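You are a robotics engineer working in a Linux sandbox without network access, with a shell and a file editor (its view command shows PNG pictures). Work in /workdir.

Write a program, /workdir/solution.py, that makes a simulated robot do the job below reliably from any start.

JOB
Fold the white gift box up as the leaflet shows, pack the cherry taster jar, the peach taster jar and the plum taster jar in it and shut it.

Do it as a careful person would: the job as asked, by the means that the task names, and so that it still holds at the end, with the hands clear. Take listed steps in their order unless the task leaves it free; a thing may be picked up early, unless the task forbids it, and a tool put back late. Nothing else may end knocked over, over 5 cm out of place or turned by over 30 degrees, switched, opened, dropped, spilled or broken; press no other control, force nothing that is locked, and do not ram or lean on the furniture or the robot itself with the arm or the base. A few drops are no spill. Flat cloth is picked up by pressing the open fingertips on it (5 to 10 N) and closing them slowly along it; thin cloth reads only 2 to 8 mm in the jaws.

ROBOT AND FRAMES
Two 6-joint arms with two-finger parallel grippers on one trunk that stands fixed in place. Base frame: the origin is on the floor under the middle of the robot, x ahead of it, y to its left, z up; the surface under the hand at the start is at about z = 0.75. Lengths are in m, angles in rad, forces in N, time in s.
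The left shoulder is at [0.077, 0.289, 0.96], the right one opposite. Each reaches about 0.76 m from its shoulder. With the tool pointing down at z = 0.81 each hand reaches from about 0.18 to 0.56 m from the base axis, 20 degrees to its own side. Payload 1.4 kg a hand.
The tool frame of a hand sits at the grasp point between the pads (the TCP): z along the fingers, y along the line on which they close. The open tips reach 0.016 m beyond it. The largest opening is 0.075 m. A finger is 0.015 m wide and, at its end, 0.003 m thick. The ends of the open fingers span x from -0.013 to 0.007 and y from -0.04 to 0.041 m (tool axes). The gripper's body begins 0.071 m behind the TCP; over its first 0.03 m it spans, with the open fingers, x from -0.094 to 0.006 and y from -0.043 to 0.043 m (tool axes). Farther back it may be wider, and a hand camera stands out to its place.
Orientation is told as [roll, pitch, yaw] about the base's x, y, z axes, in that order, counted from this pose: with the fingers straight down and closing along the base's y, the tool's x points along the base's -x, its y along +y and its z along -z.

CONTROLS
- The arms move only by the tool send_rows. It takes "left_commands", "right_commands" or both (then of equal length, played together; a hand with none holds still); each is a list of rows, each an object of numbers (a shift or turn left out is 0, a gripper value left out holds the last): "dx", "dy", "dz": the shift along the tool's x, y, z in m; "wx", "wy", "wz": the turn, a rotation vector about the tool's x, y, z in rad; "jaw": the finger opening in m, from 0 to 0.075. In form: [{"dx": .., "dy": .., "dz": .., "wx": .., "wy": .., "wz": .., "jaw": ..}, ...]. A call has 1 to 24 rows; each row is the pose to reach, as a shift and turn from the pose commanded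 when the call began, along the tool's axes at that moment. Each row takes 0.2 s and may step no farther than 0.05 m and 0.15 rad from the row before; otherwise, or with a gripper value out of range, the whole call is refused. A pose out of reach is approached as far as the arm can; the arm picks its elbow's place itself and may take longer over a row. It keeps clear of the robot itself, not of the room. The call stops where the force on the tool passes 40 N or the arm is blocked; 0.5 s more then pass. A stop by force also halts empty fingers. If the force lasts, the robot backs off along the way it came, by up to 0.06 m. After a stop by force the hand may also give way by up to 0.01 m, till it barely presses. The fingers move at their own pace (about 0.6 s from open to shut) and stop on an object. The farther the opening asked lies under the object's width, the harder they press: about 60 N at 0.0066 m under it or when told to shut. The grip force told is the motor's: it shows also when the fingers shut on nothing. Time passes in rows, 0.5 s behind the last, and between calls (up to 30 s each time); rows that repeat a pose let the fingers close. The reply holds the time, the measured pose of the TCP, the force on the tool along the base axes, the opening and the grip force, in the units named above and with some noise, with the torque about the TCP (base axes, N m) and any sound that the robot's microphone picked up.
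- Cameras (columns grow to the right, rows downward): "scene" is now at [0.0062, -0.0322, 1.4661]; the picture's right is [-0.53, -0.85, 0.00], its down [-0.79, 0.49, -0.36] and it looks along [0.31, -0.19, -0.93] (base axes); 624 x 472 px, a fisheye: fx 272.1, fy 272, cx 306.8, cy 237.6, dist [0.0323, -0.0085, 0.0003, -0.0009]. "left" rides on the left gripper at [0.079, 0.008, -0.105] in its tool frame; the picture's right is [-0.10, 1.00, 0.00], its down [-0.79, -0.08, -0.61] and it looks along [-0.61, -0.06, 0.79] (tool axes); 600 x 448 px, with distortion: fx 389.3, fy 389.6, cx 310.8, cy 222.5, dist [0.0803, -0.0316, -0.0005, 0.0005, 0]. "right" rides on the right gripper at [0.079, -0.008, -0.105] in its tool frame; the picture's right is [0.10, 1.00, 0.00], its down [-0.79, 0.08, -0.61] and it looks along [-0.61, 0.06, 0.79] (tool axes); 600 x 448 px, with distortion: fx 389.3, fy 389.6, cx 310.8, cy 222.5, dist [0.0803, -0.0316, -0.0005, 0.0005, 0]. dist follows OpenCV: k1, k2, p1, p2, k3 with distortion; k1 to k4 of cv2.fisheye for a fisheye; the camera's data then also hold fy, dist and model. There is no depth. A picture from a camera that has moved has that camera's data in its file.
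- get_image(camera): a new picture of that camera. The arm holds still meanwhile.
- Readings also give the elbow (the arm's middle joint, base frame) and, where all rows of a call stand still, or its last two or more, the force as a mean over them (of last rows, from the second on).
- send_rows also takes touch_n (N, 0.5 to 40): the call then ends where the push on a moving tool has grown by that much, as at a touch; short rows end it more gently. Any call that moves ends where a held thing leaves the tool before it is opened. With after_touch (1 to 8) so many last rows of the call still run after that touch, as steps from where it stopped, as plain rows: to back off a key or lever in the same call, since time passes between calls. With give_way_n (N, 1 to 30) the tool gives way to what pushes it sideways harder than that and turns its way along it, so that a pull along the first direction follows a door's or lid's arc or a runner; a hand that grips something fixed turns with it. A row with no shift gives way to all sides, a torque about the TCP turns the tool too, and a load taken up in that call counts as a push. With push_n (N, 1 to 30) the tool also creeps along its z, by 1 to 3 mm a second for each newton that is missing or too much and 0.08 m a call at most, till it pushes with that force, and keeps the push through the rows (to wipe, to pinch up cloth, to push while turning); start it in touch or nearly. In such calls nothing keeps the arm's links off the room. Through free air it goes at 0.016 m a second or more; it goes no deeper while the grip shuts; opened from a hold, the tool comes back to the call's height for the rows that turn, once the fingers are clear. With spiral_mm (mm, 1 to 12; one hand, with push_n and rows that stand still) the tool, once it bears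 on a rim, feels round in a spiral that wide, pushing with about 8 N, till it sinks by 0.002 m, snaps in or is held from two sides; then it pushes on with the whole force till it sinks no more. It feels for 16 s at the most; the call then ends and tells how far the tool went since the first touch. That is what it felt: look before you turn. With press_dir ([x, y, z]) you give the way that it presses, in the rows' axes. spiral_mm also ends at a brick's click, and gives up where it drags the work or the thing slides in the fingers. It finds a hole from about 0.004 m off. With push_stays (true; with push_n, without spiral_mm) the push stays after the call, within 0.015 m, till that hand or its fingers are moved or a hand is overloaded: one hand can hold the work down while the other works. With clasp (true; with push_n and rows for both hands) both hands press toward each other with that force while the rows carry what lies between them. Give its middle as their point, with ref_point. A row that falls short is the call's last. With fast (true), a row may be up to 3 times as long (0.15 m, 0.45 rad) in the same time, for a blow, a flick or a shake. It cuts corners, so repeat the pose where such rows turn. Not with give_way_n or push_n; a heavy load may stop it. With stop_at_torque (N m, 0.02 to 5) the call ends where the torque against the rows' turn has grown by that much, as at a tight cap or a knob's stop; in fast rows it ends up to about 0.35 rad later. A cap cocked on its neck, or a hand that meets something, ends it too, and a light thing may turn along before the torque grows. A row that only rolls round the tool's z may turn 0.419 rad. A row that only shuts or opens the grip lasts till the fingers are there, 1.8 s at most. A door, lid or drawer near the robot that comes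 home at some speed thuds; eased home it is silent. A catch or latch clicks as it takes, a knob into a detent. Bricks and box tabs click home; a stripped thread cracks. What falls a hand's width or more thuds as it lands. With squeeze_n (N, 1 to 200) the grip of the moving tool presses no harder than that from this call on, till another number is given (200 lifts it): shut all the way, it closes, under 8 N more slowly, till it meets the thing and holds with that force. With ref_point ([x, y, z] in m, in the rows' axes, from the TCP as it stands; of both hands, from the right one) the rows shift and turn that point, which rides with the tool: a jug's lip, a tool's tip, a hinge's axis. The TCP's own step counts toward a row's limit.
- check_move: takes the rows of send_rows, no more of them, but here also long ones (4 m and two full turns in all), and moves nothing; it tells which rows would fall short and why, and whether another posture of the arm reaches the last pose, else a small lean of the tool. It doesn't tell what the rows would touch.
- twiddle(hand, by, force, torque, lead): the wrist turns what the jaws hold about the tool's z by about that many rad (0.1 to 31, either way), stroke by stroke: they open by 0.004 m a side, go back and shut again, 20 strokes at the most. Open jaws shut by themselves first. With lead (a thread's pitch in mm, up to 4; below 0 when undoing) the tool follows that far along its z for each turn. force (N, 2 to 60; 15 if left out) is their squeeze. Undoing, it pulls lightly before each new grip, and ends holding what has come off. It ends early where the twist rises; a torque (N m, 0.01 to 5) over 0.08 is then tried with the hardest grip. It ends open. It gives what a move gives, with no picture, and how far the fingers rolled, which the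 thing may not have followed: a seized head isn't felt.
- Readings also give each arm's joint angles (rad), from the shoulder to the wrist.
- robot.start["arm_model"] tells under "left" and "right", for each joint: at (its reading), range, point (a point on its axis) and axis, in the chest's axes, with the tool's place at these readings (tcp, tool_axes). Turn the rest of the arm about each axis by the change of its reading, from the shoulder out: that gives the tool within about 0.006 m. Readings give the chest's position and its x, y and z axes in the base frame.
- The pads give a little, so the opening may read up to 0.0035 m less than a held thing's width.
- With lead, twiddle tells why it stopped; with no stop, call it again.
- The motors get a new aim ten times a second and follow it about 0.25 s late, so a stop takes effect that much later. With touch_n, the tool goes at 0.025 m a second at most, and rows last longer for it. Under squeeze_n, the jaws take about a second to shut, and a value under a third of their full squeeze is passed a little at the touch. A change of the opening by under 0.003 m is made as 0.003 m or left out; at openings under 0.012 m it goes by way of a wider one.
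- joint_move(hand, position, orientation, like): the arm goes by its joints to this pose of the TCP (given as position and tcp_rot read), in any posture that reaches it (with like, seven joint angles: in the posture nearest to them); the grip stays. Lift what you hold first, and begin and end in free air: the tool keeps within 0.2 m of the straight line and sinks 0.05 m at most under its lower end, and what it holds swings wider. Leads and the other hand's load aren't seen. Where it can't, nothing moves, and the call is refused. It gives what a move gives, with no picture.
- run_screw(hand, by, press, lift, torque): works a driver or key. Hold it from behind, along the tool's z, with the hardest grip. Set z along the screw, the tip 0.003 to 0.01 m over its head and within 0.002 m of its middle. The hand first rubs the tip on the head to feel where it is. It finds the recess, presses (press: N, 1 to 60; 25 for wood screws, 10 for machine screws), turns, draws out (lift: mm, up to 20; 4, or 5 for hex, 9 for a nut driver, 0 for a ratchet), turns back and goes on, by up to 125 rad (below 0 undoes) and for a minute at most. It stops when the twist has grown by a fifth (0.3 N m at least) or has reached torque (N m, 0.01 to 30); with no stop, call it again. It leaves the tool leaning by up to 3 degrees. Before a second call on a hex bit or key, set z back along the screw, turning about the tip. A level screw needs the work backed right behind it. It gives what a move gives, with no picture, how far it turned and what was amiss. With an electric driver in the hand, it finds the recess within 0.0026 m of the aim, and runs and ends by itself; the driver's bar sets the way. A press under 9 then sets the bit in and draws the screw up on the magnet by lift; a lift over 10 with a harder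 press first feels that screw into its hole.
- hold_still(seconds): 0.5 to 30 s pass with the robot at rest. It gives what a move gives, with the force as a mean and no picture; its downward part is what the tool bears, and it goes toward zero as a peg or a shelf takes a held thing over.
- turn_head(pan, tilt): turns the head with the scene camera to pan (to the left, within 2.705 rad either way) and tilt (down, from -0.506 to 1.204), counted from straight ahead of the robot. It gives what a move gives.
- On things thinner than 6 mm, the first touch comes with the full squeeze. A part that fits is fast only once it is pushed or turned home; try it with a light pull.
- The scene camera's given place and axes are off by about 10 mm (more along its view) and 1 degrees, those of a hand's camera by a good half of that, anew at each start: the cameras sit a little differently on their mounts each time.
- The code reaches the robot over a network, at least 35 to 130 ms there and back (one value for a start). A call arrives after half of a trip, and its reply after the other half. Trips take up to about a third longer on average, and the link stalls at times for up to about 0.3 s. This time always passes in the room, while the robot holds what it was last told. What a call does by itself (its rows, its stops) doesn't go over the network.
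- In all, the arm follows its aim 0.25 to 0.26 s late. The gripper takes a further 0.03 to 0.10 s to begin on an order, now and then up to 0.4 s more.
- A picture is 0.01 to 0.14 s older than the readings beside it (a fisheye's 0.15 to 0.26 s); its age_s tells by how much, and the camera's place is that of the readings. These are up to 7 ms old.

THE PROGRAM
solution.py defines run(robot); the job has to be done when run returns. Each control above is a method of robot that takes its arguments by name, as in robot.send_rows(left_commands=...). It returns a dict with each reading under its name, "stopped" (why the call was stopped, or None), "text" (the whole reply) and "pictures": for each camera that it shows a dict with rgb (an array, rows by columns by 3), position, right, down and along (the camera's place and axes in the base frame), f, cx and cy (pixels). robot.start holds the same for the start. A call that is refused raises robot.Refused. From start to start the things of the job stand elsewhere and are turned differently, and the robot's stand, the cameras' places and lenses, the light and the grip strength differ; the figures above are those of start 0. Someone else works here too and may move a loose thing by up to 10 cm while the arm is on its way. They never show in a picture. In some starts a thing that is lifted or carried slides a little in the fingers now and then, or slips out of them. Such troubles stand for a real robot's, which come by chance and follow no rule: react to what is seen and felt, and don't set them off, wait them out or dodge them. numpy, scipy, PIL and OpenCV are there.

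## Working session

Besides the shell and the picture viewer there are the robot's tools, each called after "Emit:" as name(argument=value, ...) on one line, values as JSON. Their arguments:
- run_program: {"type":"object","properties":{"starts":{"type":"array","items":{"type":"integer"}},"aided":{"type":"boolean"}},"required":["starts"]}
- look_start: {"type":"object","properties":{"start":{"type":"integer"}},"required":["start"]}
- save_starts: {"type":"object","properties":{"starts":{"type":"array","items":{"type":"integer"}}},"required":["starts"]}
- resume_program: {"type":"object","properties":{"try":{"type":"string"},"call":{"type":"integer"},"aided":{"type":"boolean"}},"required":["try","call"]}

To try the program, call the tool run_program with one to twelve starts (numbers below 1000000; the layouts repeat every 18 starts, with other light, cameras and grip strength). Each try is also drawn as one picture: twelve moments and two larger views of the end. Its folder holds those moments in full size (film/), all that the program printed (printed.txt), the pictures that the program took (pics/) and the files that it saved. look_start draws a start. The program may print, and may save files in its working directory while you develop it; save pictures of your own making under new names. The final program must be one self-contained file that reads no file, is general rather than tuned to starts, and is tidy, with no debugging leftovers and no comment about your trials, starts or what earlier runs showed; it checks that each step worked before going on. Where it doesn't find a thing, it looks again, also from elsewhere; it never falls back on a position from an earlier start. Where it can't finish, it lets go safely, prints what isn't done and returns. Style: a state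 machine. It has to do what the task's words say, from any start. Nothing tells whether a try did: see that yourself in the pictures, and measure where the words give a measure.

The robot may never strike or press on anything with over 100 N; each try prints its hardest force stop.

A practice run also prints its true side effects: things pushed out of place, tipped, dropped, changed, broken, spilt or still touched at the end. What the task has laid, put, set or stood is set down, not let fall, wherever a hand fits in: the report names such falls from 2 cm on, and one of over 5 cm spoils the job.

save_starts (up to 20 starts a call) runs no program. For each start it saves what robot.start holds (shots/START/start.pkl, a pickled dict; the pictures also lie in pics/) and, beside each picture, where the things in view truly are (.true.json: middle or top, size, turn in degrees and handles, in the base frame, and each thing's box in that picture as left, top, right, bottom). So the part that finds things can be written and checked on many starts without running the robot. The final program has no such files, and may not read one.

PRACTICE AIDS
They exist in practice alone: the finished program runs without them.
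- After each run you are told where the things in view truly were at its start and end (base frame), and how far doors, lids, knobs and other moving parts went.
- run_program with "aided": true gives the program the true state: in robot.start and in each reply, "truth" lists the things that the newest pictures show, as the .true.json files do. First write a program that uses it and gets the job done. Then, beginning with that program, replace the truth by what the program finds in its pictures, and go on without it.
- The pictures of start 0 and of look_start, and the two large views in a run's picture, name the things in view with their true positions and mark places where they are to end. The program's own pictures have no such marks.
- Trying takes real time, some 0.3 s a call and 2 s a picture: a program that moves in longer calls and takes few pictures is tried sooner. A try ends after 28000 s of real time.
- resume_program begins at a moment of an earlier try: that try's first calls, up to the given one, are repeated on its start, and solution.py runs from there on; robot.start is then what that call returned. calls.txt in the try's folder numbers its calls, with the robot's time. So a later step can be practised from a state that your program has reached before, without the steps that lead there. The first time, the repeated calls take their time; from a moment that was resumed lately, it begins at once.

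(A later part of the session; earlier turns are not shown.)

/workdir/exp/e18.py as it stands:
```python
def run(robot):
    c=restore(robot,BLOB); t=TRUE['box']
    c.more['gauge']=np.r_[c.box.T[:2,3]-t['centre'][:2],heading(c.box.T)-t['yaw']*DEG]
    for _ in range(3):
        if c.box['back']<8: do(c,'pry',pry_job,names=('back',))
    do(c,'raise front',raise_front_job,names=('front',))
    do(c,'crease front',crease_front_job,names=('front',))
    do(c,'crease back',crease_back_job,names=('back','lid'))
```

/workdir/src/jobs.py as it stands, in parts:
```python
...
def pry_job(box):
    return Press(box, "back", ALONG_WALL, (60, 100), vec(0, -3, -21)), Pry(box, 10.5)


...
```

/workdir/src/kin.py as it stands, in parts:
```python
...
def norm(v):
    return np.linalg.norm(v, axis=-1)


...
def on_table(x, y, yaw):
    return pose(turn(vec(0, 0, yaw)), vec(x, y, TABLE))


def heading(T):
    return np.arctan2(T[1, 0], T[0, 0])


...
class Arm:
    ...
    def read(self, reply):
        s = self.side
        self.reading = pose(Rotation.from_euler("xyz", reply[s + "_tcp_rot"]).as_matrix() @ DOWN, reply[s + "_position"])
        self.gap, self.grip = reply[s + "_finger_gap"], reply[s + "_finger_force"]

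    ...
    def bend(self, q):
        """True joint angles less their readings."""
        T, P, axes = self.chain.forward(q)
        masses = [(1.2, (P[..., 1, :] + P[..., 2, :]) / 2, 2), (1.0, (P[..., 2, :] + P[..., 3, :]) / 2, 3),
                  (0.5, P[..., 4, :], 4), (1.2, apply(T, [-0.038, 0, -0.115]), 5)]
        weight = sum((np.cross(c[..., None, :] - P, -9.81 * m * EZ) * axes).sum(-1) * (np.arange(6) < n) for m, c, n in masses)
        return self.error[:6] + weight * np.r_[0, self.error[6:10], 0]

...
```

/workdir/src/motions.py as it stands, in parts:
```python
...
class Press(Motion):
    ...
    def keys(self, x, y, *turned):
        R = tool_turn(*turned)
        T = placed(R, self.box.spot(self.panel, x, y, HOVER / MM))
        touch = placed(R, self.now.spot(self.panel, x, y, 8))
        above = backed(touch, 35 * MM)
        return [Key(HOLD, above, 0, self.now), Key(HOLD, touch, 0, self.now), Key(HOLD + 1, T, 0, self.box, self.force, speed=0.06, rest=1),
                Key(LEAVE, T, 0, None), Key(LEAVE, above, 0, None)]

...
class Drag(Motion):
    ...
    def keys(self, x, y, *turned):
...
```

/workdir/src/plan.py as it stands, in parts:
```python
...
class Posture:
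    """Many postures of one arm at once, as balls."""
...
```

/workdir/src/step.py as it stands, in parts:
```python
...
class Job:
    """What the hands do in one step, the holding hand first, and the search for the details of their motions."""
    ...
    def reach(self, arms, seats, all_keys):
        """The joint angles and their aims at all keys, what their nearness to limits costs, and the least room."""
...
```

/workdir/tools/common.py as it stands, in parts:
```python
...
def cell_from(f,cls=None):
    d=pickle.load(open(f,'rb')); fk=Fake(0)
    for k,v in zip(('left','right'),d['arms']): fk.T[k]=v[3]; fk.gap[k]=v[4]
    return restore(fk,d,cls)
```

```bash
cd /workdir && grep -m1 "key 7" runs/028_start2/printed.txt | cut -c1-330; cat > tools/t8.py <<'E'
exec(open('/workdir/tools/common.py').read())
c=cell_from('runs/024_start2/cp50.pkl'); b=c.box
job=Job(c,*pry_job(b)); x=np.array([[38.23,66.64,-0.01,-0.18,-3.88,40.95,0.07,-0.91,*b.T[:2,3],heading(b.T)]])
seats=on_table(*x[:,-3:].T); keys=job.keys(x); J=job.reach(c.arms,seats,keys)[0]
print([a.error[[0,1,2,3,4,5,12,13,14]] for a in c.arms])
import copy
nom=[copy.copy(a) for a in c.arms]
for n in nom: n.error=np.zeros(21)
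def closest(A,B):
    g=norm(A.centres[0][:,None]-B.centres[0][None])-A.radii[:,None]-B.radii[None]
    i,j=np.unravel_index(g.argmin(),g.shape); return '%.0f mm (%d,%d of %d)'%(g.min()*1000,i,j,len(A.radii))
for i in range(3,9):
    qh,ah=J[0][:,2]; qw,aw=J[1][:,i]
    print(i,'true',closest(Posture(c.arms[0],qh,0),Posture(c.arms[1],qw,0.04)),'aimed',closest(Posture(c.arms[0],ah,0),Posture(c.arms[1],aw,0.04)),
      'nominal',closest(Posture(nom[0],ah-c.arms[0].bend(qh),0),Posture(nom[1],aw-c.arms[1].bend(qw),0.04)),
      'nominal held',closest(Posture(nom[0],qh-c.arms[0].bend(qh),0),Posture(nom[1],aw-c.arms[1].bend(qw),0.04)))
E
python3 tools/t8.py
```

```text
130 key 7 r 41,-75,60 F -1,2,14 g40 | F=8 B=18 (391 173 y-64 t18) right hand out of reach, approached as far as the arm can: row 20 (row 20: the arm would meet the other arm; short by 0.008 m and 0.017 rad)
[array([ 0.005, -0.007,  0.008,  0.119, -0.026,  0.016,  0.024,  0.001, -0.007]), array([ 0.005, -0.004,  0.007,  0.001,  0.034, -0.055, -0.006,  0.004, -0.004])]
3 true 70 mm (63,69 of 72) aimed 31 mm (58,43 of 72) nominal 20 mm (58,43 of 72) nominal held 42 mm (58,58 of 72)
4 true 60 mm (63,69 of 72) aimed 26 mm (58,25 of 72) nominal 19 mm (58,28 of 72) nominal held 37 mm (58,43 of 72)
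5 true 53 mm (63,69 of 72) aimed 24 mm (58,23 of 72) nominal 17 mm (58,25 of 72) nominal held 34 mm (58,43 of 72)
6 true 44 mm (64,69 of 72) aimed 23 mm (58,23 of 72) nominal 9 mm (67,70 of 72) nominal held 30 mm (67,70 of 72)
7 true 32 mm (64,69 of 72) aimed 19 mm (66,70 of 72) nominal -3 mm (67,70 of 72) nominal held 16 mm (67,70 of 72)
8 true 36 mm (64,69 of 72) aimed 22 mm (63,70 of 72) nominal 22 mm (66,70 of 72) nominal held 33 mm (67,70 of 72)
```

```bash
cd /workdir && ls && wc -l src/*.py exp/e18.py && cat mk.sh show.sh && cat src/kin.py src/geo.py
```

```text
__pycache__
exp
last.sh
mk.sh
old
pics
runs
shots
show.sh
solution.py
src
start0
tools
view
   77 src/cal.py
   58 src/cam.py
  164 src/cell.py
  145 src/dbg.py
   80 src/find.py
  118 src/geo.py
   24 src/jobs.py
  230 src/kin.py
  136 src/motions.py
  164 src/plan.py
   72 src/rig.py
  120 src/rig0.py
  118 src/step.py
  156 src/track.py
    8 exp/e18.py
 1670 total
#!/bin/bash
# mk.sh experiment.py [checkpoint.pkl]
cd /workdir; cat src/kin.py src/cam.py src/geo.py src/track.py src/find.py src/plan.py src/rig.py src/step.py src/motions.py src/jobs.py src/cal.py src/cell.py src/dbg.py $1 > solution.py
[ -n "$2" ] && python3 -c "
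import sys,zlib,base64
print('BLOB=%r'%base64.b64encode(zlib.compress(open('$2','rb').read())).decode())" >> solution.py
python3 -m py_compile solution.py
#!/bin/bash
cat $(ls -d /workdir/runs/* | tail -1)/printed.txt | cut -c1-${1:-220}
from itertools import groupby

import numpy as np
import cv2
from scipy.optimize import least_squares
from scipy.spatial.transform import Rotation

MM = 0.001
DEG = np.pi / 180
TABLE = 0.75
DOWN = np.diag([-1.0, 1.0, -1.0])
EX, EY, EZ = np.eye(3)
RANDOM = np.random.default_rng(0)


# ---------------------------------------------------------------- poses (single or stacked)

def norm(v):
    return np.linalg.norm(v, axis=-1)


def unit(v):
    return np.asarray(v, float) / (norm(v)[..., None] + 1e-12)


def vec(*parts):
    return np.stack(np.broadcast_arrays(*parts), -1).astype(float)


def wrap(a):
    return (a + np.pi) % (2 * np.pi) - np.pi


def turn(v):
    """The rotation matrix of a rotation vector."""
    x, y, z = np.moveaxis(unit(v), -1, 0)
    K = vec(0, -z, y, z, 0, -x, -y, x, 0).reshape(x.shape + (3, 3))
    a = norm(v)[..., None, None]
    return np.eye(3) + np.sin(a) * K + (1 - np.cos(a)) * (K @ K)


def rotvec(R):
    return Rotation.from_matrix(R).as_rotvec()


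def pose(R, p):
    T = np.zeros(np.broadcast_shapes(np.shape(R)[:-2], np.shape(p)[:-1]) + (4, 4))
    T[..., :3, :3], T[..., :3, 3], T[..., 3, 3] = R, p, 1
    return T


def rotate(T, v):
    return (T[..., :3, :3] @ np.asarray(v, float)[..., None])[..., 0]


def inv(T):
    R = np.swapaxes(T[..., :3, :3], -1, -2)
    return pose(R, -rotate(R, T[..., :3, 3]))


def apply(T, pts):
    """Carry one point, or rows of points, by a pose."""
    if np.ndim(pts) == 1:
        return rotate(T, pts) + T[..., :3, 3]
    return pts @ np.swapaxes(T[..., :3, :3], -1, -2) + T[..., None, :3, 3]


def shifted(T, d):
    return pose(T[..., :3, :3], T[..., :3, 3] + d)


def nudged(T, d):
    """A pose turned about its own origin by d[:3] and shifted by d[3:], both in the base's axes."""
    return pose(turn(d[:3]) @ T[:3, :3], T[:3, 3] + d[3:])


def difference(A, B):
    """The nudge that takes B to A."""
    return np.r_[rotvec(A[:3, :3] @ B[:3, :3].T), A[:3, 3] - B[:3, 3]]


def on_table(x, y, yaw):
    return pose(turn(vec(0, 0, yaw)), vec(x, y, TABLE))


def heading(T):
    return np.arctan2(T[1, 0], T[0, 0])


# ---------------------------------------------------------------- arms

class Chain:
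    """Kinematics of one arm: a yaw joint, three pitch joints, a side bend and a roll."""
    LIVE = [0, 1, 3, 4, 5, 6]

    def __init__(self, start, side):
        m = start["arm_model"][side]
        chest = pose(np.array(start["chest axes"]).T, start["chest position"])
        self.at = np.array(m["at"])[self.LIVE]
        self.lo, self.hi = np.array(m["range"])[self.LIVE].T
        self.point = P = apply(chest, np.array(m["point"])[self.LIVE])
        self.axis = unit(rotate(chest, np.array(m["axis"])[self.LIVE]))
        self.tool = chest @ pose(Rotation.from_matrix(np.array(m["tool_axes"]).T).as_matrix(), m["tcp"])
        wrist = P[5] + self.axis[5] * ((P[4] - P[5]) @ self.axis[5])
        self.wrist = apply(inv(self.tool), wrist)
        self.shoulder = norm(P[1, :2] - P[0, :2]), P[1, 2]
        self.links = norm(P[2] - P[1]), norm(P[3] - P[2]), norm(wrist - P[3])
        self.zero = self.angles(self.tool)[0]
        self.sign = np.sign(np.diag(self.angles(self.forward(self.at + 0.02 * np.eye(6))[0])[0] - self.zero))

    def forward(self, q):
        """The tool's pose, and a point and the direction of each joint's axis."""
        turns = turn(self.axis * (q - self.at)[..., None])
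        T, points, axes = pose(np.eye(3), np.zeros(q.shape[:-1] + (3,))), [], []
        for i, point in enumerate(self.point):
            points.append(apply(T, point))
            axes.append(rotate(T, self.axis[i]))
            T = T @ pose(turns[..., i, :, :], point - turns[..., i, :, :] @ point)
        return T @ self.tool, np.stack(points, -2), np.stack(axes, -2)

    def angles(self, T):
        """Geometric joint angles for tool poses, and the length of reach left over."""
        R, W = T[..., :3, :3], apply(T, self.wrist)
        dx, dy = W[..., 0] - self.point[0, 0], W[..., 1] - self.point[0, 1]
        yaw = np.arctan2(dy, dx)
        c, s = np.cos(yaw)[..., None], np.sin(yaw)[..., None]
        out, side = R[..., 0, :] * c + R[..., 1, :] * s, R[..., 1, :] * c - R[..., 0, :] * s
        dip = np.arctan2(-R[..., 2, 2], out[..., 2])
        upper, fore, hand = self.links
        r = np.hypot(dx, dy) - hand * np.cos(dip) - self.shoulder[0]
        z = W[..., 2] + hand * np.sin(dip) - self.shoulder[1]
        span, aim = np.hypot(r, z), np.arctan2(-z, r)
        first = aim - np.arccos(np.clip((upper ** 2 + span ** 2 - fore ** 2) / (2 * upper * span), -1, 1))
        second = aim + np.arccos(np.clip((fore ** 2 + span ** 2 - upper ** 2) / (2 * fore * span), -1, 1))
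        u = -out * np.sin(dip)[..., None] - R[..., 2, :] * np.cos(dip)[..., None]
        bend, roll = np.arcsin(np.clip(side[..., 2], -1, 1)), np.arctan2(u[..., 1], u[..., 0])
        return vec(yaw, first, second - first, dip - second, bend, roll), upper + fore - span

    def inverse(self, T):
        """Joint angles for tool poses, and the length of reach left over."""
        g, spare = self.angles(T)
        middle = (self.lo + self.hi) / 2
        return middle + wrap(self.at + self.sign * (g - self.zero) - middle), spare


TIP = np.array([0, 0, 16 * MM])
WIDE = 75 * MM
STIFFNESS = np.array([80.0, 80, 80, 10, 10, 10])


class Arm:
    """One arm: its readings, and how its true pose differs from them."""
    # Joint offsets (6), sag of the four loaded joints (4), lean (2) and shift (3) of the base, camera mount (6).
    USUAL = np.r_[np.zeros(6), 0.0012, 0.001, 0.008, 0.01, 0, -0.019, np.zeros(9)]
    SPREAD = np.r_[0.008, 0.01, 0.01, 0.06, 0.04, 0.04, 0.0007, 0.0007, 0.004, 0.004,
                   0.006, 0.006, 0.02, 0.012, 0.012, 0.012, 0.012, 0.012, 0.004, 0.004, 0.006]

    def __init__(self, start, side):
        self.side, self.chain = side, Chain(start, side)
        self.error = self.USUAL.copy()
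        self.read(start)
        self.aim, self.jaw = self.reading, self.gap
        self.lens = View(start["pictures"][side])
        self.nominal_mount = inv(self.reading) @ self.lens.T
        self.load = None

    def read(self, reply):
        s = self.side
        self.reading = pose(Rotation.from_euler("xyz", reply[s + "_tcp_rot"]).as_matrix() @ DOWN, reply[s + "_position"])
        self.gap, self.grip = reply[s + "_finger_gap"], reply[s + "_finger_force"]

    def base(self):
        R, foot = turn(np.r_[self.error[10:12], 0]), self.chain.point[0]
        return pose(R, foot - R @ foot + self.error[12:15])

    def bend(self, q):
        """True joint angles less their readings."""
        T, P, axes = self.chain.forward(q)
        masses = [(1.2, (P[..., 1, :] + P[..., 2, :]) / 2, 2), (1.0, (P[..., 2, :] + P[..., 3, :]) / 2, 3),
                  (0.5, P[..., 4, :], 4), (1.2, apply(T, [-0.038, 0, -0.115]), 5)]
        weight = sum((np.cross(c[..., None, :] - P, -9.81 * m * EZ) * axes).sum(-1) * (np.arange(6) < n) for m, c, n in masses)
        return self.error[:6] + weight * np.r_[0, self.error[6:10], 0]

    def true_joints(self, reading):
        q = self.chain.inverse(reading)[0]
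        return q + self.bend(q)

    def tool_at(self, q):
        return self.base() @ self.chain.forward(q)[0]

    @property
    def q(self):
        return self.true_joints(self.reading)

    @property
    def tool(self):
        return self.tool_at(self.q)

    @property
    def mount(self):
        return self.nominal_mount @ pose(turn(self.error[15:18]), self.error[18:])

    def camera(self, read):
        """The true pose of the hand's camera, from the pose that comes with a picture."""
        return self.tool_at(self.true_joints(read @ inv(self.nominal_mount))) @ self.mount

    def solve(self, T):
        """True joint angles for true tool poses, and their least distance from a limit (below 0: out of reach)."""
        q, spare = self.chain.inverse(inv(self.base()) @ T)
        return q, np.minimum(self.leeway(q), 10 * spare - 0.05)

    def leeway(self, q):
        offset = self.error[:6]
        return np.minimum(q - self.chain.lo - np.maximum(offset, 0), self.chain.hi + np.minimum(offset, 0) - q).min(-1)

    def levers(self, q):
        """How each joint moves the fingertips."""
        T, points, axes = self.chain.forward(q)
        return np.cross(axes, apply(T, TIP)[..., None, :] - points)

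    def give(self, q, force):
        """How far the soft joints trail their aims while the fingertips exert a force."""
        return (self.levers(q) * np.asarray(force)[..., None, :]).sum(-1) / STIFFNESS

    def push(self):
        """The force that the fingertips exert, from how far the joints trail their aims."""
        q = self.chain.inverse(self.reading)[0]
        trust = 1 / np.array([0.6, 0.8, 0.6, 0.1, 0.1, 0.1])
        torque = STIFFNESS * (self.chain.inverse(self.aim)[0] - q)
        return np.linalg.lstsq(self.levers(q) * trust[:, None], torque * trust, rcond=None)[0]


# ---------------------------------------------------------------- the box

CARD = 3 * MM


class Panel:
    """One panel of the flat blank: its outline, and the crease that joins it to its parent."""

    def __init__(self, name, parent, pivot, out, outline, creases):
        self.name, self.parent = name, parent
        self.pivot = np.r_[np.array(pivot) * MM, CARD / 2]
        self.out = np.r_[out, 0.0]
        self.axis = np.cross(self.out, EZ)
        self.outline = np.array(outline, float) * MM
        self.creases = creases
        hull = cv2.convexHull(self.outline.astype(np.float32))[:, 0]
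        along = np.roll(hull, -1, 0) - hull
        self.normals = unit(np.c_[along[:, 1], -along[:, 0]]).astype(np.float32)
        self.offsets = (self.normals * hull).sum(1)

    def beyond(self, pts):
        """How far points (3 by n) of the flat frame lie outside the outline."""
        return (self.normals @ pts[:2] - self.offsets[:, None]).max(0)


def make_panels():
    """The mailer's blank; x runs along the front wall, y toward the lid, sizes in millimetres."""
    def both(half):
        return half + [(-x, y) for x, y in half[::-1]]

    def flip(outline, sx, sy=1):
        return [(sx * x, sy * y) for x, y in outline]

    ear = [(90.5, 54.3), (133, 54.3), (137.2, 58.5), (137.2, 94.4), (112.3, 108.7), (90.5, 110.3)]
    wing = [(82.5, 114.5), (90, 116), (99, 119.5), (108, 125.3), (117, 133.5), (125, 143.5), (133.7, 156.5),
            (133.7, 186.8), (82.5, 205)]
    inner = [(160.8, -48.7), (219.8, -45.7), (219.8, -9), (222.8, -9), (222.8, 9), (219.8, 9), (219.8, 45.7), (160.8, 48.7)]
    notch = [(90.5, -51.5), (90.5, -112.4), (10.5, -112.4), (7.4, -105), (0.1, -101.9)]
    tuck = [(77.4, 211.4), (77.4, 245.5), (74.6, 256), (66.9, 263.7), (56.4, 266.5)]
    panels = [Panel("floor", None, (0, 0), (1, 0), both([(93.3, -51.5), (93.3, 51.5)]), (0, 1, 2, 3)),
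              Panel("front", "floor", (0, -51.5), (0, -1), both(notch), (0, 8, 9)),
              Panel("back", "floor", (0, 51.5), (0, 1), both([(90.5, 51.5), (90.5, 112.4)]), (0, 1, 2, 3)),
              Panel("lid", "back", (0, 112.4), (0, 1), both([(82.5, 112.4), (82.5, 211.4)]), (0, 1, 2, 3)),
              Panel("tuck", "lid", (0, 211.4), (0, 1), both(tuck), (9,))]
    for s in (1, -1):
        out = (s, 0)
        panels += [
            Panel(("front ear", s), "front", (89.6 * s, 0), out, flip(ear, s, -1), (5,)),
            Panel(("back ear", s), "back", (89.6 * s, 0), out, flip(ear, s), (5,)),
            Panel(("wing", s), "lid", (81.6 * s, 0), out, flip(wing, s), (8,)),
            Panel(("outer", s), "floor", (93.3 * s, 0), out,
                  flip([(93.3, -52.8), (154.3, -52.8), (154.3, 52.8), (93.3, 52.8)], s), (1, 3)),
            Panel(("top", s), ("outer", s), (154.3 * s, 0), out,
                  flip([(154.3, -49), (160.8, -49), (160.8, 49), (154.3, 49)], s), (1, 3)),
            Panel(("inner", s), ("top", s), (160.8 * s, 0), out, flip(inner, s), (7,))]
    return panels


PANELS = make_panels()
INDEX = {p.name: i for i, p in enumerate(PANELS)}
CREASE_AXES = np.array([p.axis for p in PANELS])


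class Box:
    """The pose of the box's floor, the angle of every crease, and where these carry each panel."""

    def __init__(self, T, angles=None):
        self.T = T
        self.angles = np.zeros(len(PANELS)) if angles is None else np.array(angles, float)
        frames = [T]
        for p, R in zip(PANELS[1:], turn(CREASE_AXES * self.angles[:, None])[1:]):
            frames.append(frames[INDEX[p.parent]] @ pose(R, p.pivot - R @ p.pivot))
        self.frames = np.array(frames)

    def __getitem__(self, name):
        return self.angles[INDEX[name]] / DEG

    def folded(self, changes):
        angles = self.angles.copy()
        for name, degrees in changes.items():
            angles[INDEX[name]] = degrees * DEG
        return Box(self.T, angles)

    def at(self, T):
        return Box(T, self.angles)

    def spot(self, name, x, y, z):
        """Where a point of a panel is, given in millimetres on the flat blank; z is 0 on its outer face."""
        return rotate(self.frames[INDEX[name]], vec(x, y, z) * MM) + self.frames[INDEX[name], :3, 3]

    def corners(self):
        return [apply(F, np.c_[p.outline, np.zeros(len(p.outline))]) for p, F in zip(PANELS, self.frames)]

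    def seat(self):
        """Where the floor lies when it is pressed flat on the table."""
        normal = self.T[:3, 2]
        level = turn(unit(np.cross(normal, EZ)) * np.arccos(min(normal[2], 1))) @ self.T[:3, :3]
        low = np.array([0, -np.sign(self.T[2, 1]) * 51.5 * MM, 0])
        return on_table(*(apply(self.T, low) - level @ low)[:2], heading(level))

    def flat(self, name="floor"):
        """The box in the frame of its seat, with one panel lying on the table."""
        return self.at(inv(self.frames[INDEX[name]]) @ self.T)

    def local(self):
        return self.at(inv(self.seat()) @ self.T)

    def distance(self, pts, touched=(), free=False):
        """How far points (3 by n) in the seat's frame are from the table and from every raised panel."""
        nearest = pts[2] - CARD / 2
        for p, F, corners in zip(PANELS, inv(self.frames).astype(np.float32), self.corners()):
            if corners[:, 2].max() > CARD:
                flat = F[:3, :3] @ pts + F[:3, 3:]
                gap = np.sqrt(np.maximum(p.beyond(flat), 0) ** 2 + (flat[2] - CARD / 2) ** 2)
                nearest = np.minimum(nearest, gap + free if p.name in touched else gap)
        return nearest - CARD / 2
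```

```bash
cd /workdir && cat src/plan.py src/rig.py
```

```text
# ---------------------------------------------------------------- room to move

FINGER = np.array([(-3.5, 13.5, 2), (3.5, 13.5, 2), (-10, 6, 2.5), (3.5, 6, 2.5), (-17, -3, 3), (-7, -3, 3), (3, -3, 3),
                   (-26, -13, 4), (-12, -13, 4), (2, -13, 4), (-37, -24, 6), (-18, -24, 6), (0, -24, 6),
                   (-55, -38, 8), (-37, -38, 8), (-19, -38, 8), (-2, -38, 8),
                   (-88, -54, 12), (-67, -52, 12), (-45, -54, 12), (-23, -54, 12), (-2, -54, 12)]) * MM
BODY = np.array([(x, y, -76, 19) for x in (-80, -44, -8) for y in (-28, 0, 28)]
                + [(-44, 0, -110, 33), (-44, 0, -150, 34), (0, 0, -122, 9), (22, 0, -122, 9), (44, 0, -122, 9),
                   (84, 0, -112, 27)]) * MM


def hand_balls(jaw):
    """Balls (x, y, z, radius) that fill a hand, in its tool frame."""
    x, z, r = FINGER.T
    return np.vstack([np.c_[x, s * (jaw / 2 + r), z, r] for s in (1, -1)] + [BODY])


def link_balls(arm, q):
    """The tool's pose, and the centres and radii of balls that fill the arm from its foot to its wrist."""
    T, P, axes = arm.chain.forward(q)
    foot, shoulder, elbow, wrist, bend = np.moveaxis(P, -2, 0)[:5]
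    back = np.cross(unit(wrist - elbow), axes[..., 2, :])
    balls = [(foot, 45)] + [(shoulder + t * (elbow - shoulder), 42) for t in (0, 0.25, 0.5, 0.75, 1)]
    balls += [(elbow + t * (wrist - elbow) + back * 50 * MM * (1 - t), 42) for t in (0, 0.25, 0.5, 0.75, 1)]
    balls += [(bend, 40), (bend + axes[..., 4, :] * 45 * MM, 38)]
    centres = apply(arm.base(), np.stack([c for c, _ in balls], -2))
    return arm.base() @ T, centres, np.array([r for _, r in balls]) * MM


def all_balls(arm):
    """The balls of an arm as it stands, in the base frame."""
    T, centres, radii = link_balls(arm, arm.q)
    hand = hand_balls(arm.gap)
    return np.c_[np.vstack([apply(T, hand[:, :3]), centres]), np.r_[hand[:, 3], radii]]


class Slab:
    """An obstacle: an upright block."""

    def __init__(self, x, y, yaw, length, width, top):
        self.seat, self.half, self.top = on_table(x, y, yaw), np.array([length, width]) / 2, top

    def distance(self, pts):
        """How far points (3 by n) are from the block."""
        F = inv(self.seat).astype(np.float32)
        d = F[:3, :3] @ pts + F[:3, 3:]
        d[:2] = abs(d[:2]) - self.half[:, None]
        d[2] -= self.top
        return np.sqrt((np.maximum(d, 0) ** 2).sum(0)) + np.minimum(d.max(0), 0)


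ROBOT_BODY = [Slab(0, 0, 0, 0.32, 0.84, 0.15), Slab(0, 0, 0, 0.12, 0.12, 0.8)]


def want(room):
    """The cost of being short of room; a room of 1 is the least that is comfortable."""
    return np.maximum(1.6 - room, 0) ** 2 + 20 * np.clip(0.8 - room, 0, 0.5) ** 2


def columns(pts):
    return np.ascontiguousarray(pts.reshape(-1, 3).T, np.float32)


class Posture:
    """Many postures of one arm at once, as balls."""

    def __init__(self, arm, q, jaw):
        T, links, radii = link_balls(arm, q)
        hand = hand_balls(jaw) if arm.load is None else np.vstack([hand_balls(jaw), arm.load])
        self.centres = np.concatenate([apply(T, hand[:, :3]), links], -2).astype(np.float32)
        self.radii = np.r_[hand[:, 3], radii].astype(np.float32)
        self.outer = np.r_[:len(hand), len(self.radii) - 4:len(self.radii)]
        self.depth = np.r_[TIP[2] - hand[:, 2], [0.2] * 4]
        self.need = np.clip(2 * MM + 0.08 * self.depth, 2 * MM, 14 * MM).astype(np.float32)
        self.coarse = np.flatnonzero((self.radii > 7 * MM) | (self.radii < 2.2 * MM))

    def room_at(self, box, seat, touched=(), depth=0):
        """Each outer ball's clearance from the box, in units of its need; the fingers' ends may touch some panels."""
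        centres = apply(inv(seat), self.centres[:, self.outer])
        gap = box.distance(columns(centres), touched, np.tile(self.depth < depth, len(centres)))
        return (gap.reshape(len(centres), -1) - self.radii[self.outer]) / self.need

    def room_among(self, obstacles):
        pts = columns(self.centres[:, self.outer])
        gap = np.min([slab.distance(pts) for slab in obstacles], 0).reshape(len(self.centres), -1)
        return (gap - self.radii[self.outer]) / (self.need + 6 * MM)

    def room(self, box, obstacles):
        return np.minimum(self.room_at(box.local(), box.seat()), self.room_among(obstacles))

    def room_from(self, other):
        a, b = self.centres[:, self.coarse], other.centres[:, other.coarse]
        squares = (a * a).sum(2)[:, :, None] + (b * b).sum(2)[:, None] - 2 * a @ np.swapaxes(b, 1, 2)
        gap = np.sqrt(np.maximum(squares, 0)) - self.radii[self.coarse, None] - other.radii[other.coarse]
        return gap.reshape(len(gap), -1).min(1) / (14 * MM)


def minimise(cost, x, lo, hi, rounds, keep=30, children=120):
    """Improve the rows of x by differential evolution; cost(x, bound) may skip rows that can't beat the bound."""
    c = cost(x, np.inf)
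    for _ in range(rounds):
        best = np.argsort(c)[:keep]
        x, c = x[best], c[best]
        parent, a, b = x[RANDOM.integers(len(x), size=(3, children))]
        reach = RANDOM.uniform(0, 1, (children, 1))
        new = parent + 0.7 * reach * (a - b) * (RANDOM.random(a.shape) < 0.6)
        new = np.clip(new + 0.12 * reach ** 2 * (hi - lo) * RANDOM.normal(size=a.shape) * (RANDOM.random(a.shape) < 0.4), lo, hi)
        x, c = np.vstack([x, new]), np.r_[c, cost(new, c[-1])]
    return x[c.argmin()], c.min()


def route(arm, goal, jaw, other, box, obstacles):
    """Joint angles that lead an arm through free air to a goal, or None."""
    start = arm.q
    standing = Posture(other, other.q[None], other.gap)
    t = np.linspace(0, 1, 9)[1:, None]

    def judge(vias):
        stops = np.concatenate([np.tile(start, (len(vias), 1, 1)), vias.reshape(-1, 2, 6), np.tile(goal, (len(vias), 1, 1))], 1)
        legs = np.diff(stops, axis=1)
        q = (stops[:, :-1, None] + t * legs[:, :, None]).reshape(-1, 6)
        posture = Posture(arm, q, jaw)
        room = np.c_[posture.room(box, obstacles), posture.room_from(standing)].reshape(len(vias), 24, -1)
        gaps = norm(np.diff(posture.centres[:, 0].reshape(len(vias), 24, 3), axis=1))
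        length = (legs ** 2 * [4, 4, 4, 1, 1, 0.5]).sum((1, 2)) ** 0.5
        return want(room[:, :-1] / 2.5).sum((1, 2)) + 3 * want(room).sum((1, 2)) + length + 300 * (gaps ** 2).sum(1), room.min((1, 2))

    lo, hi = np.tile(arm.chain.lo + 0.15, 2), np.tile(arm.chain.hi - 0.15, 2)
    straight = np.r_[(2 * start + goal) / 3, (start + 2 * goal) / 3]
    vias = straight
    for spread, rounds in ((0.25, 6), (0.6, 16)):
        if judge(vias[None])[1][0] > (3 if vias is straight else 1):
            break
        tries = np.clip(straight + spread * RANDOM.normal(size=(60, 12)), lo, hi)
        vias = minimise(lambda x, _: judge(x)[0], np.vstack([vias, tries]), lo, hi, rounds, 10, 30)[0]
    here = Posture(arm, start[None], jaw)
    least = min(0.3, here.room(box, obstacles).min() - 0.3, here.room_from(standing)[0] - 0.3)
    return np.vstack([vias.reshape(2, 6), goal]) if judge(vias[None])[1][0] > least else None


def tool_turn(lean_x, lean_y, roll):
    """A tool rolled about the vertical, its fingers then swung toward x and y by these angles."""
    return turn(vec(lean_y, -lean_x, 0)) @ turn(vec(0, 0, roll)) @ DOWN


def placed(R, p, point=TIP):
    """The tool pose that has a point of the tool at p."""
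    return pose(R, p - rotate(R, point))


def backed(T, distance):
    return shifted(T, -np.asarray(distance)[..., None] * T[..., :3, 2])


GAZE = unit([-0.42, 0, 0.91])


def viewpoints(arm, target, distance, count):
    """Random reachable postures whose camera has the target in the clear part of its picture."""
    R = tool_turn(*RANDOM.uniform(-1.1, 1.1, (2, count)), RANDOM.uniform(-np.pi, np.pi, count))
    q, leeway = arm.solve(placed(R, target, arm.mount[:3, 3] + GAZE * RANDOM.uniform(*distance, (count, 1))))
    return q[leeway > 0.15]


# ---------------------------------------------------------------- the robot

class Rig:
    """Moves the arms along paths of true joint angles, and takes pictures."""

    def __init__(self, robot):
        self.robot = robot
        self.arms = [Arm(robot.start, side) for side in ("left", "right")]
        self.scene_error = np.zeros(6)
        self.reply = robot.start

    def other(self, arm):
        return self.arms[arm is self.arms[0]]

    def take(self, reply):
        self.reply = reply
        for arm in self.arms:
            arm.read(reply)
        return reply

    def rows(self, ways, speed):
        """For each arm its pose and opening in every row, along straight lines between the aims of its joints."""
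        stops = np.arange(len(next(iter(ways.values()))))
        along = lambda way, t: np.stack([np.interp(t, stops, k) for k in way.T], -1)
        t, steps = np.linspace(0, stops[-1], 16 * stops[-1] + 1), []
        for arm, way in ways.items():
            fine = along(way, t)
            T = arm.chain.forward(fine[:, :6])[0]
            steps += [norm(np.diff(T[:, :3, 3], axis=0)) / (0.2 * speed),
                      norm(rotvec(T[1:, :3, :3] @ np.swapaxes(T[:-1, :3, :3], 1, 2))) / min(0.13, 1.2 * speed),
                      np.abs(np.diff(fine[:, :6], axis=0)).max(1) / 0.16, np.abs(np.diff(fine[:, 6])) / 0.02]
        count = np.r_[0, np.cumsum(np.max(steps, 0) + 1e-6)]
        t = np.interp(np.linspace(0, count[-1], int(count[-1]) + 2)[1:], count, t)
        paths = {arm: along(way, t) for arm, way in ways.items()}
        return {arm: list(zip(arm.chain.forward(path[:, :6])[0], path[:, 6])) for arm, path in paths.items()}

    def move_together(self, motions, speed=0.18, rest=0, **options):
        """Take arms through joint angles, leaning on the soft joints so that the fingertips exert given forces."""
        ways = {}
        for arm, (qs, jaws, forces) in motions.items():
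            aims = np.vstack([arm.chain.inverse(arm.aim)[0], qs - arm.bend(qs) + arm.give(qs, forces)])
            ways[arm] = np.c_[aims, np.r_[arm.jaw, np.broadcast_to(jaws, len(qs))]]
        steps = {arm: rows + rows[-1:] * rest for arm, rows in self.rows(ways, speed).items()}
        while any(steps.values()):
            commands = {}
            for arm, rows in steps.items():
                back, sent, last = inv(arm.aim), [], rows[-1][1]
                for arm.aim, jaw in rows[:24]:
                    D = back @ arm.aim
                    sent.append(dict(zip(("dx", "dy", "dz", "wx", "wy", "wz"), map(float, np.r_[D[:3, 3], rotvec(D[:3, :3])]))))
                    if abs(jaw - arm.jaw) > 4 * MM or (jaw == last and jaw != arm.jaw):
                        sent[-1]["jaw"] = arm.jaw = float(np.clip(jaw, 0, WIDE))
                commands[arm.side + "_commands"] = sent
                del rows[:24]
            if self.take(self.robot.send_rows(**commands, **options))["stopped"]:
                for arm in motions:
                    arm.aim = arm.reading
                return False
        return True

    def move(self, arm, qs, jaws=None, forces=np.zeros(3), **options):
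        return self.move_together({arm: (np.atleast_2d(qs), arm.jaw if jaws is None else jaws, forces)}, **options)

    def sight(self, arm=None):
        """A picture from a hand's camera, or from the scene camera, with the camera's true pose."""
        name = arm.side if arm else "scene"
        self.picture = self.robot.get_image(camera=name)
        view = View(self.picture["pictures"][name])
        T = arm.camera(view.T) if arm else nudged(view.T, self.scene_error)
        return Sight(view, T, np.vstack([all_balls(a) for a in self.arms]))
```

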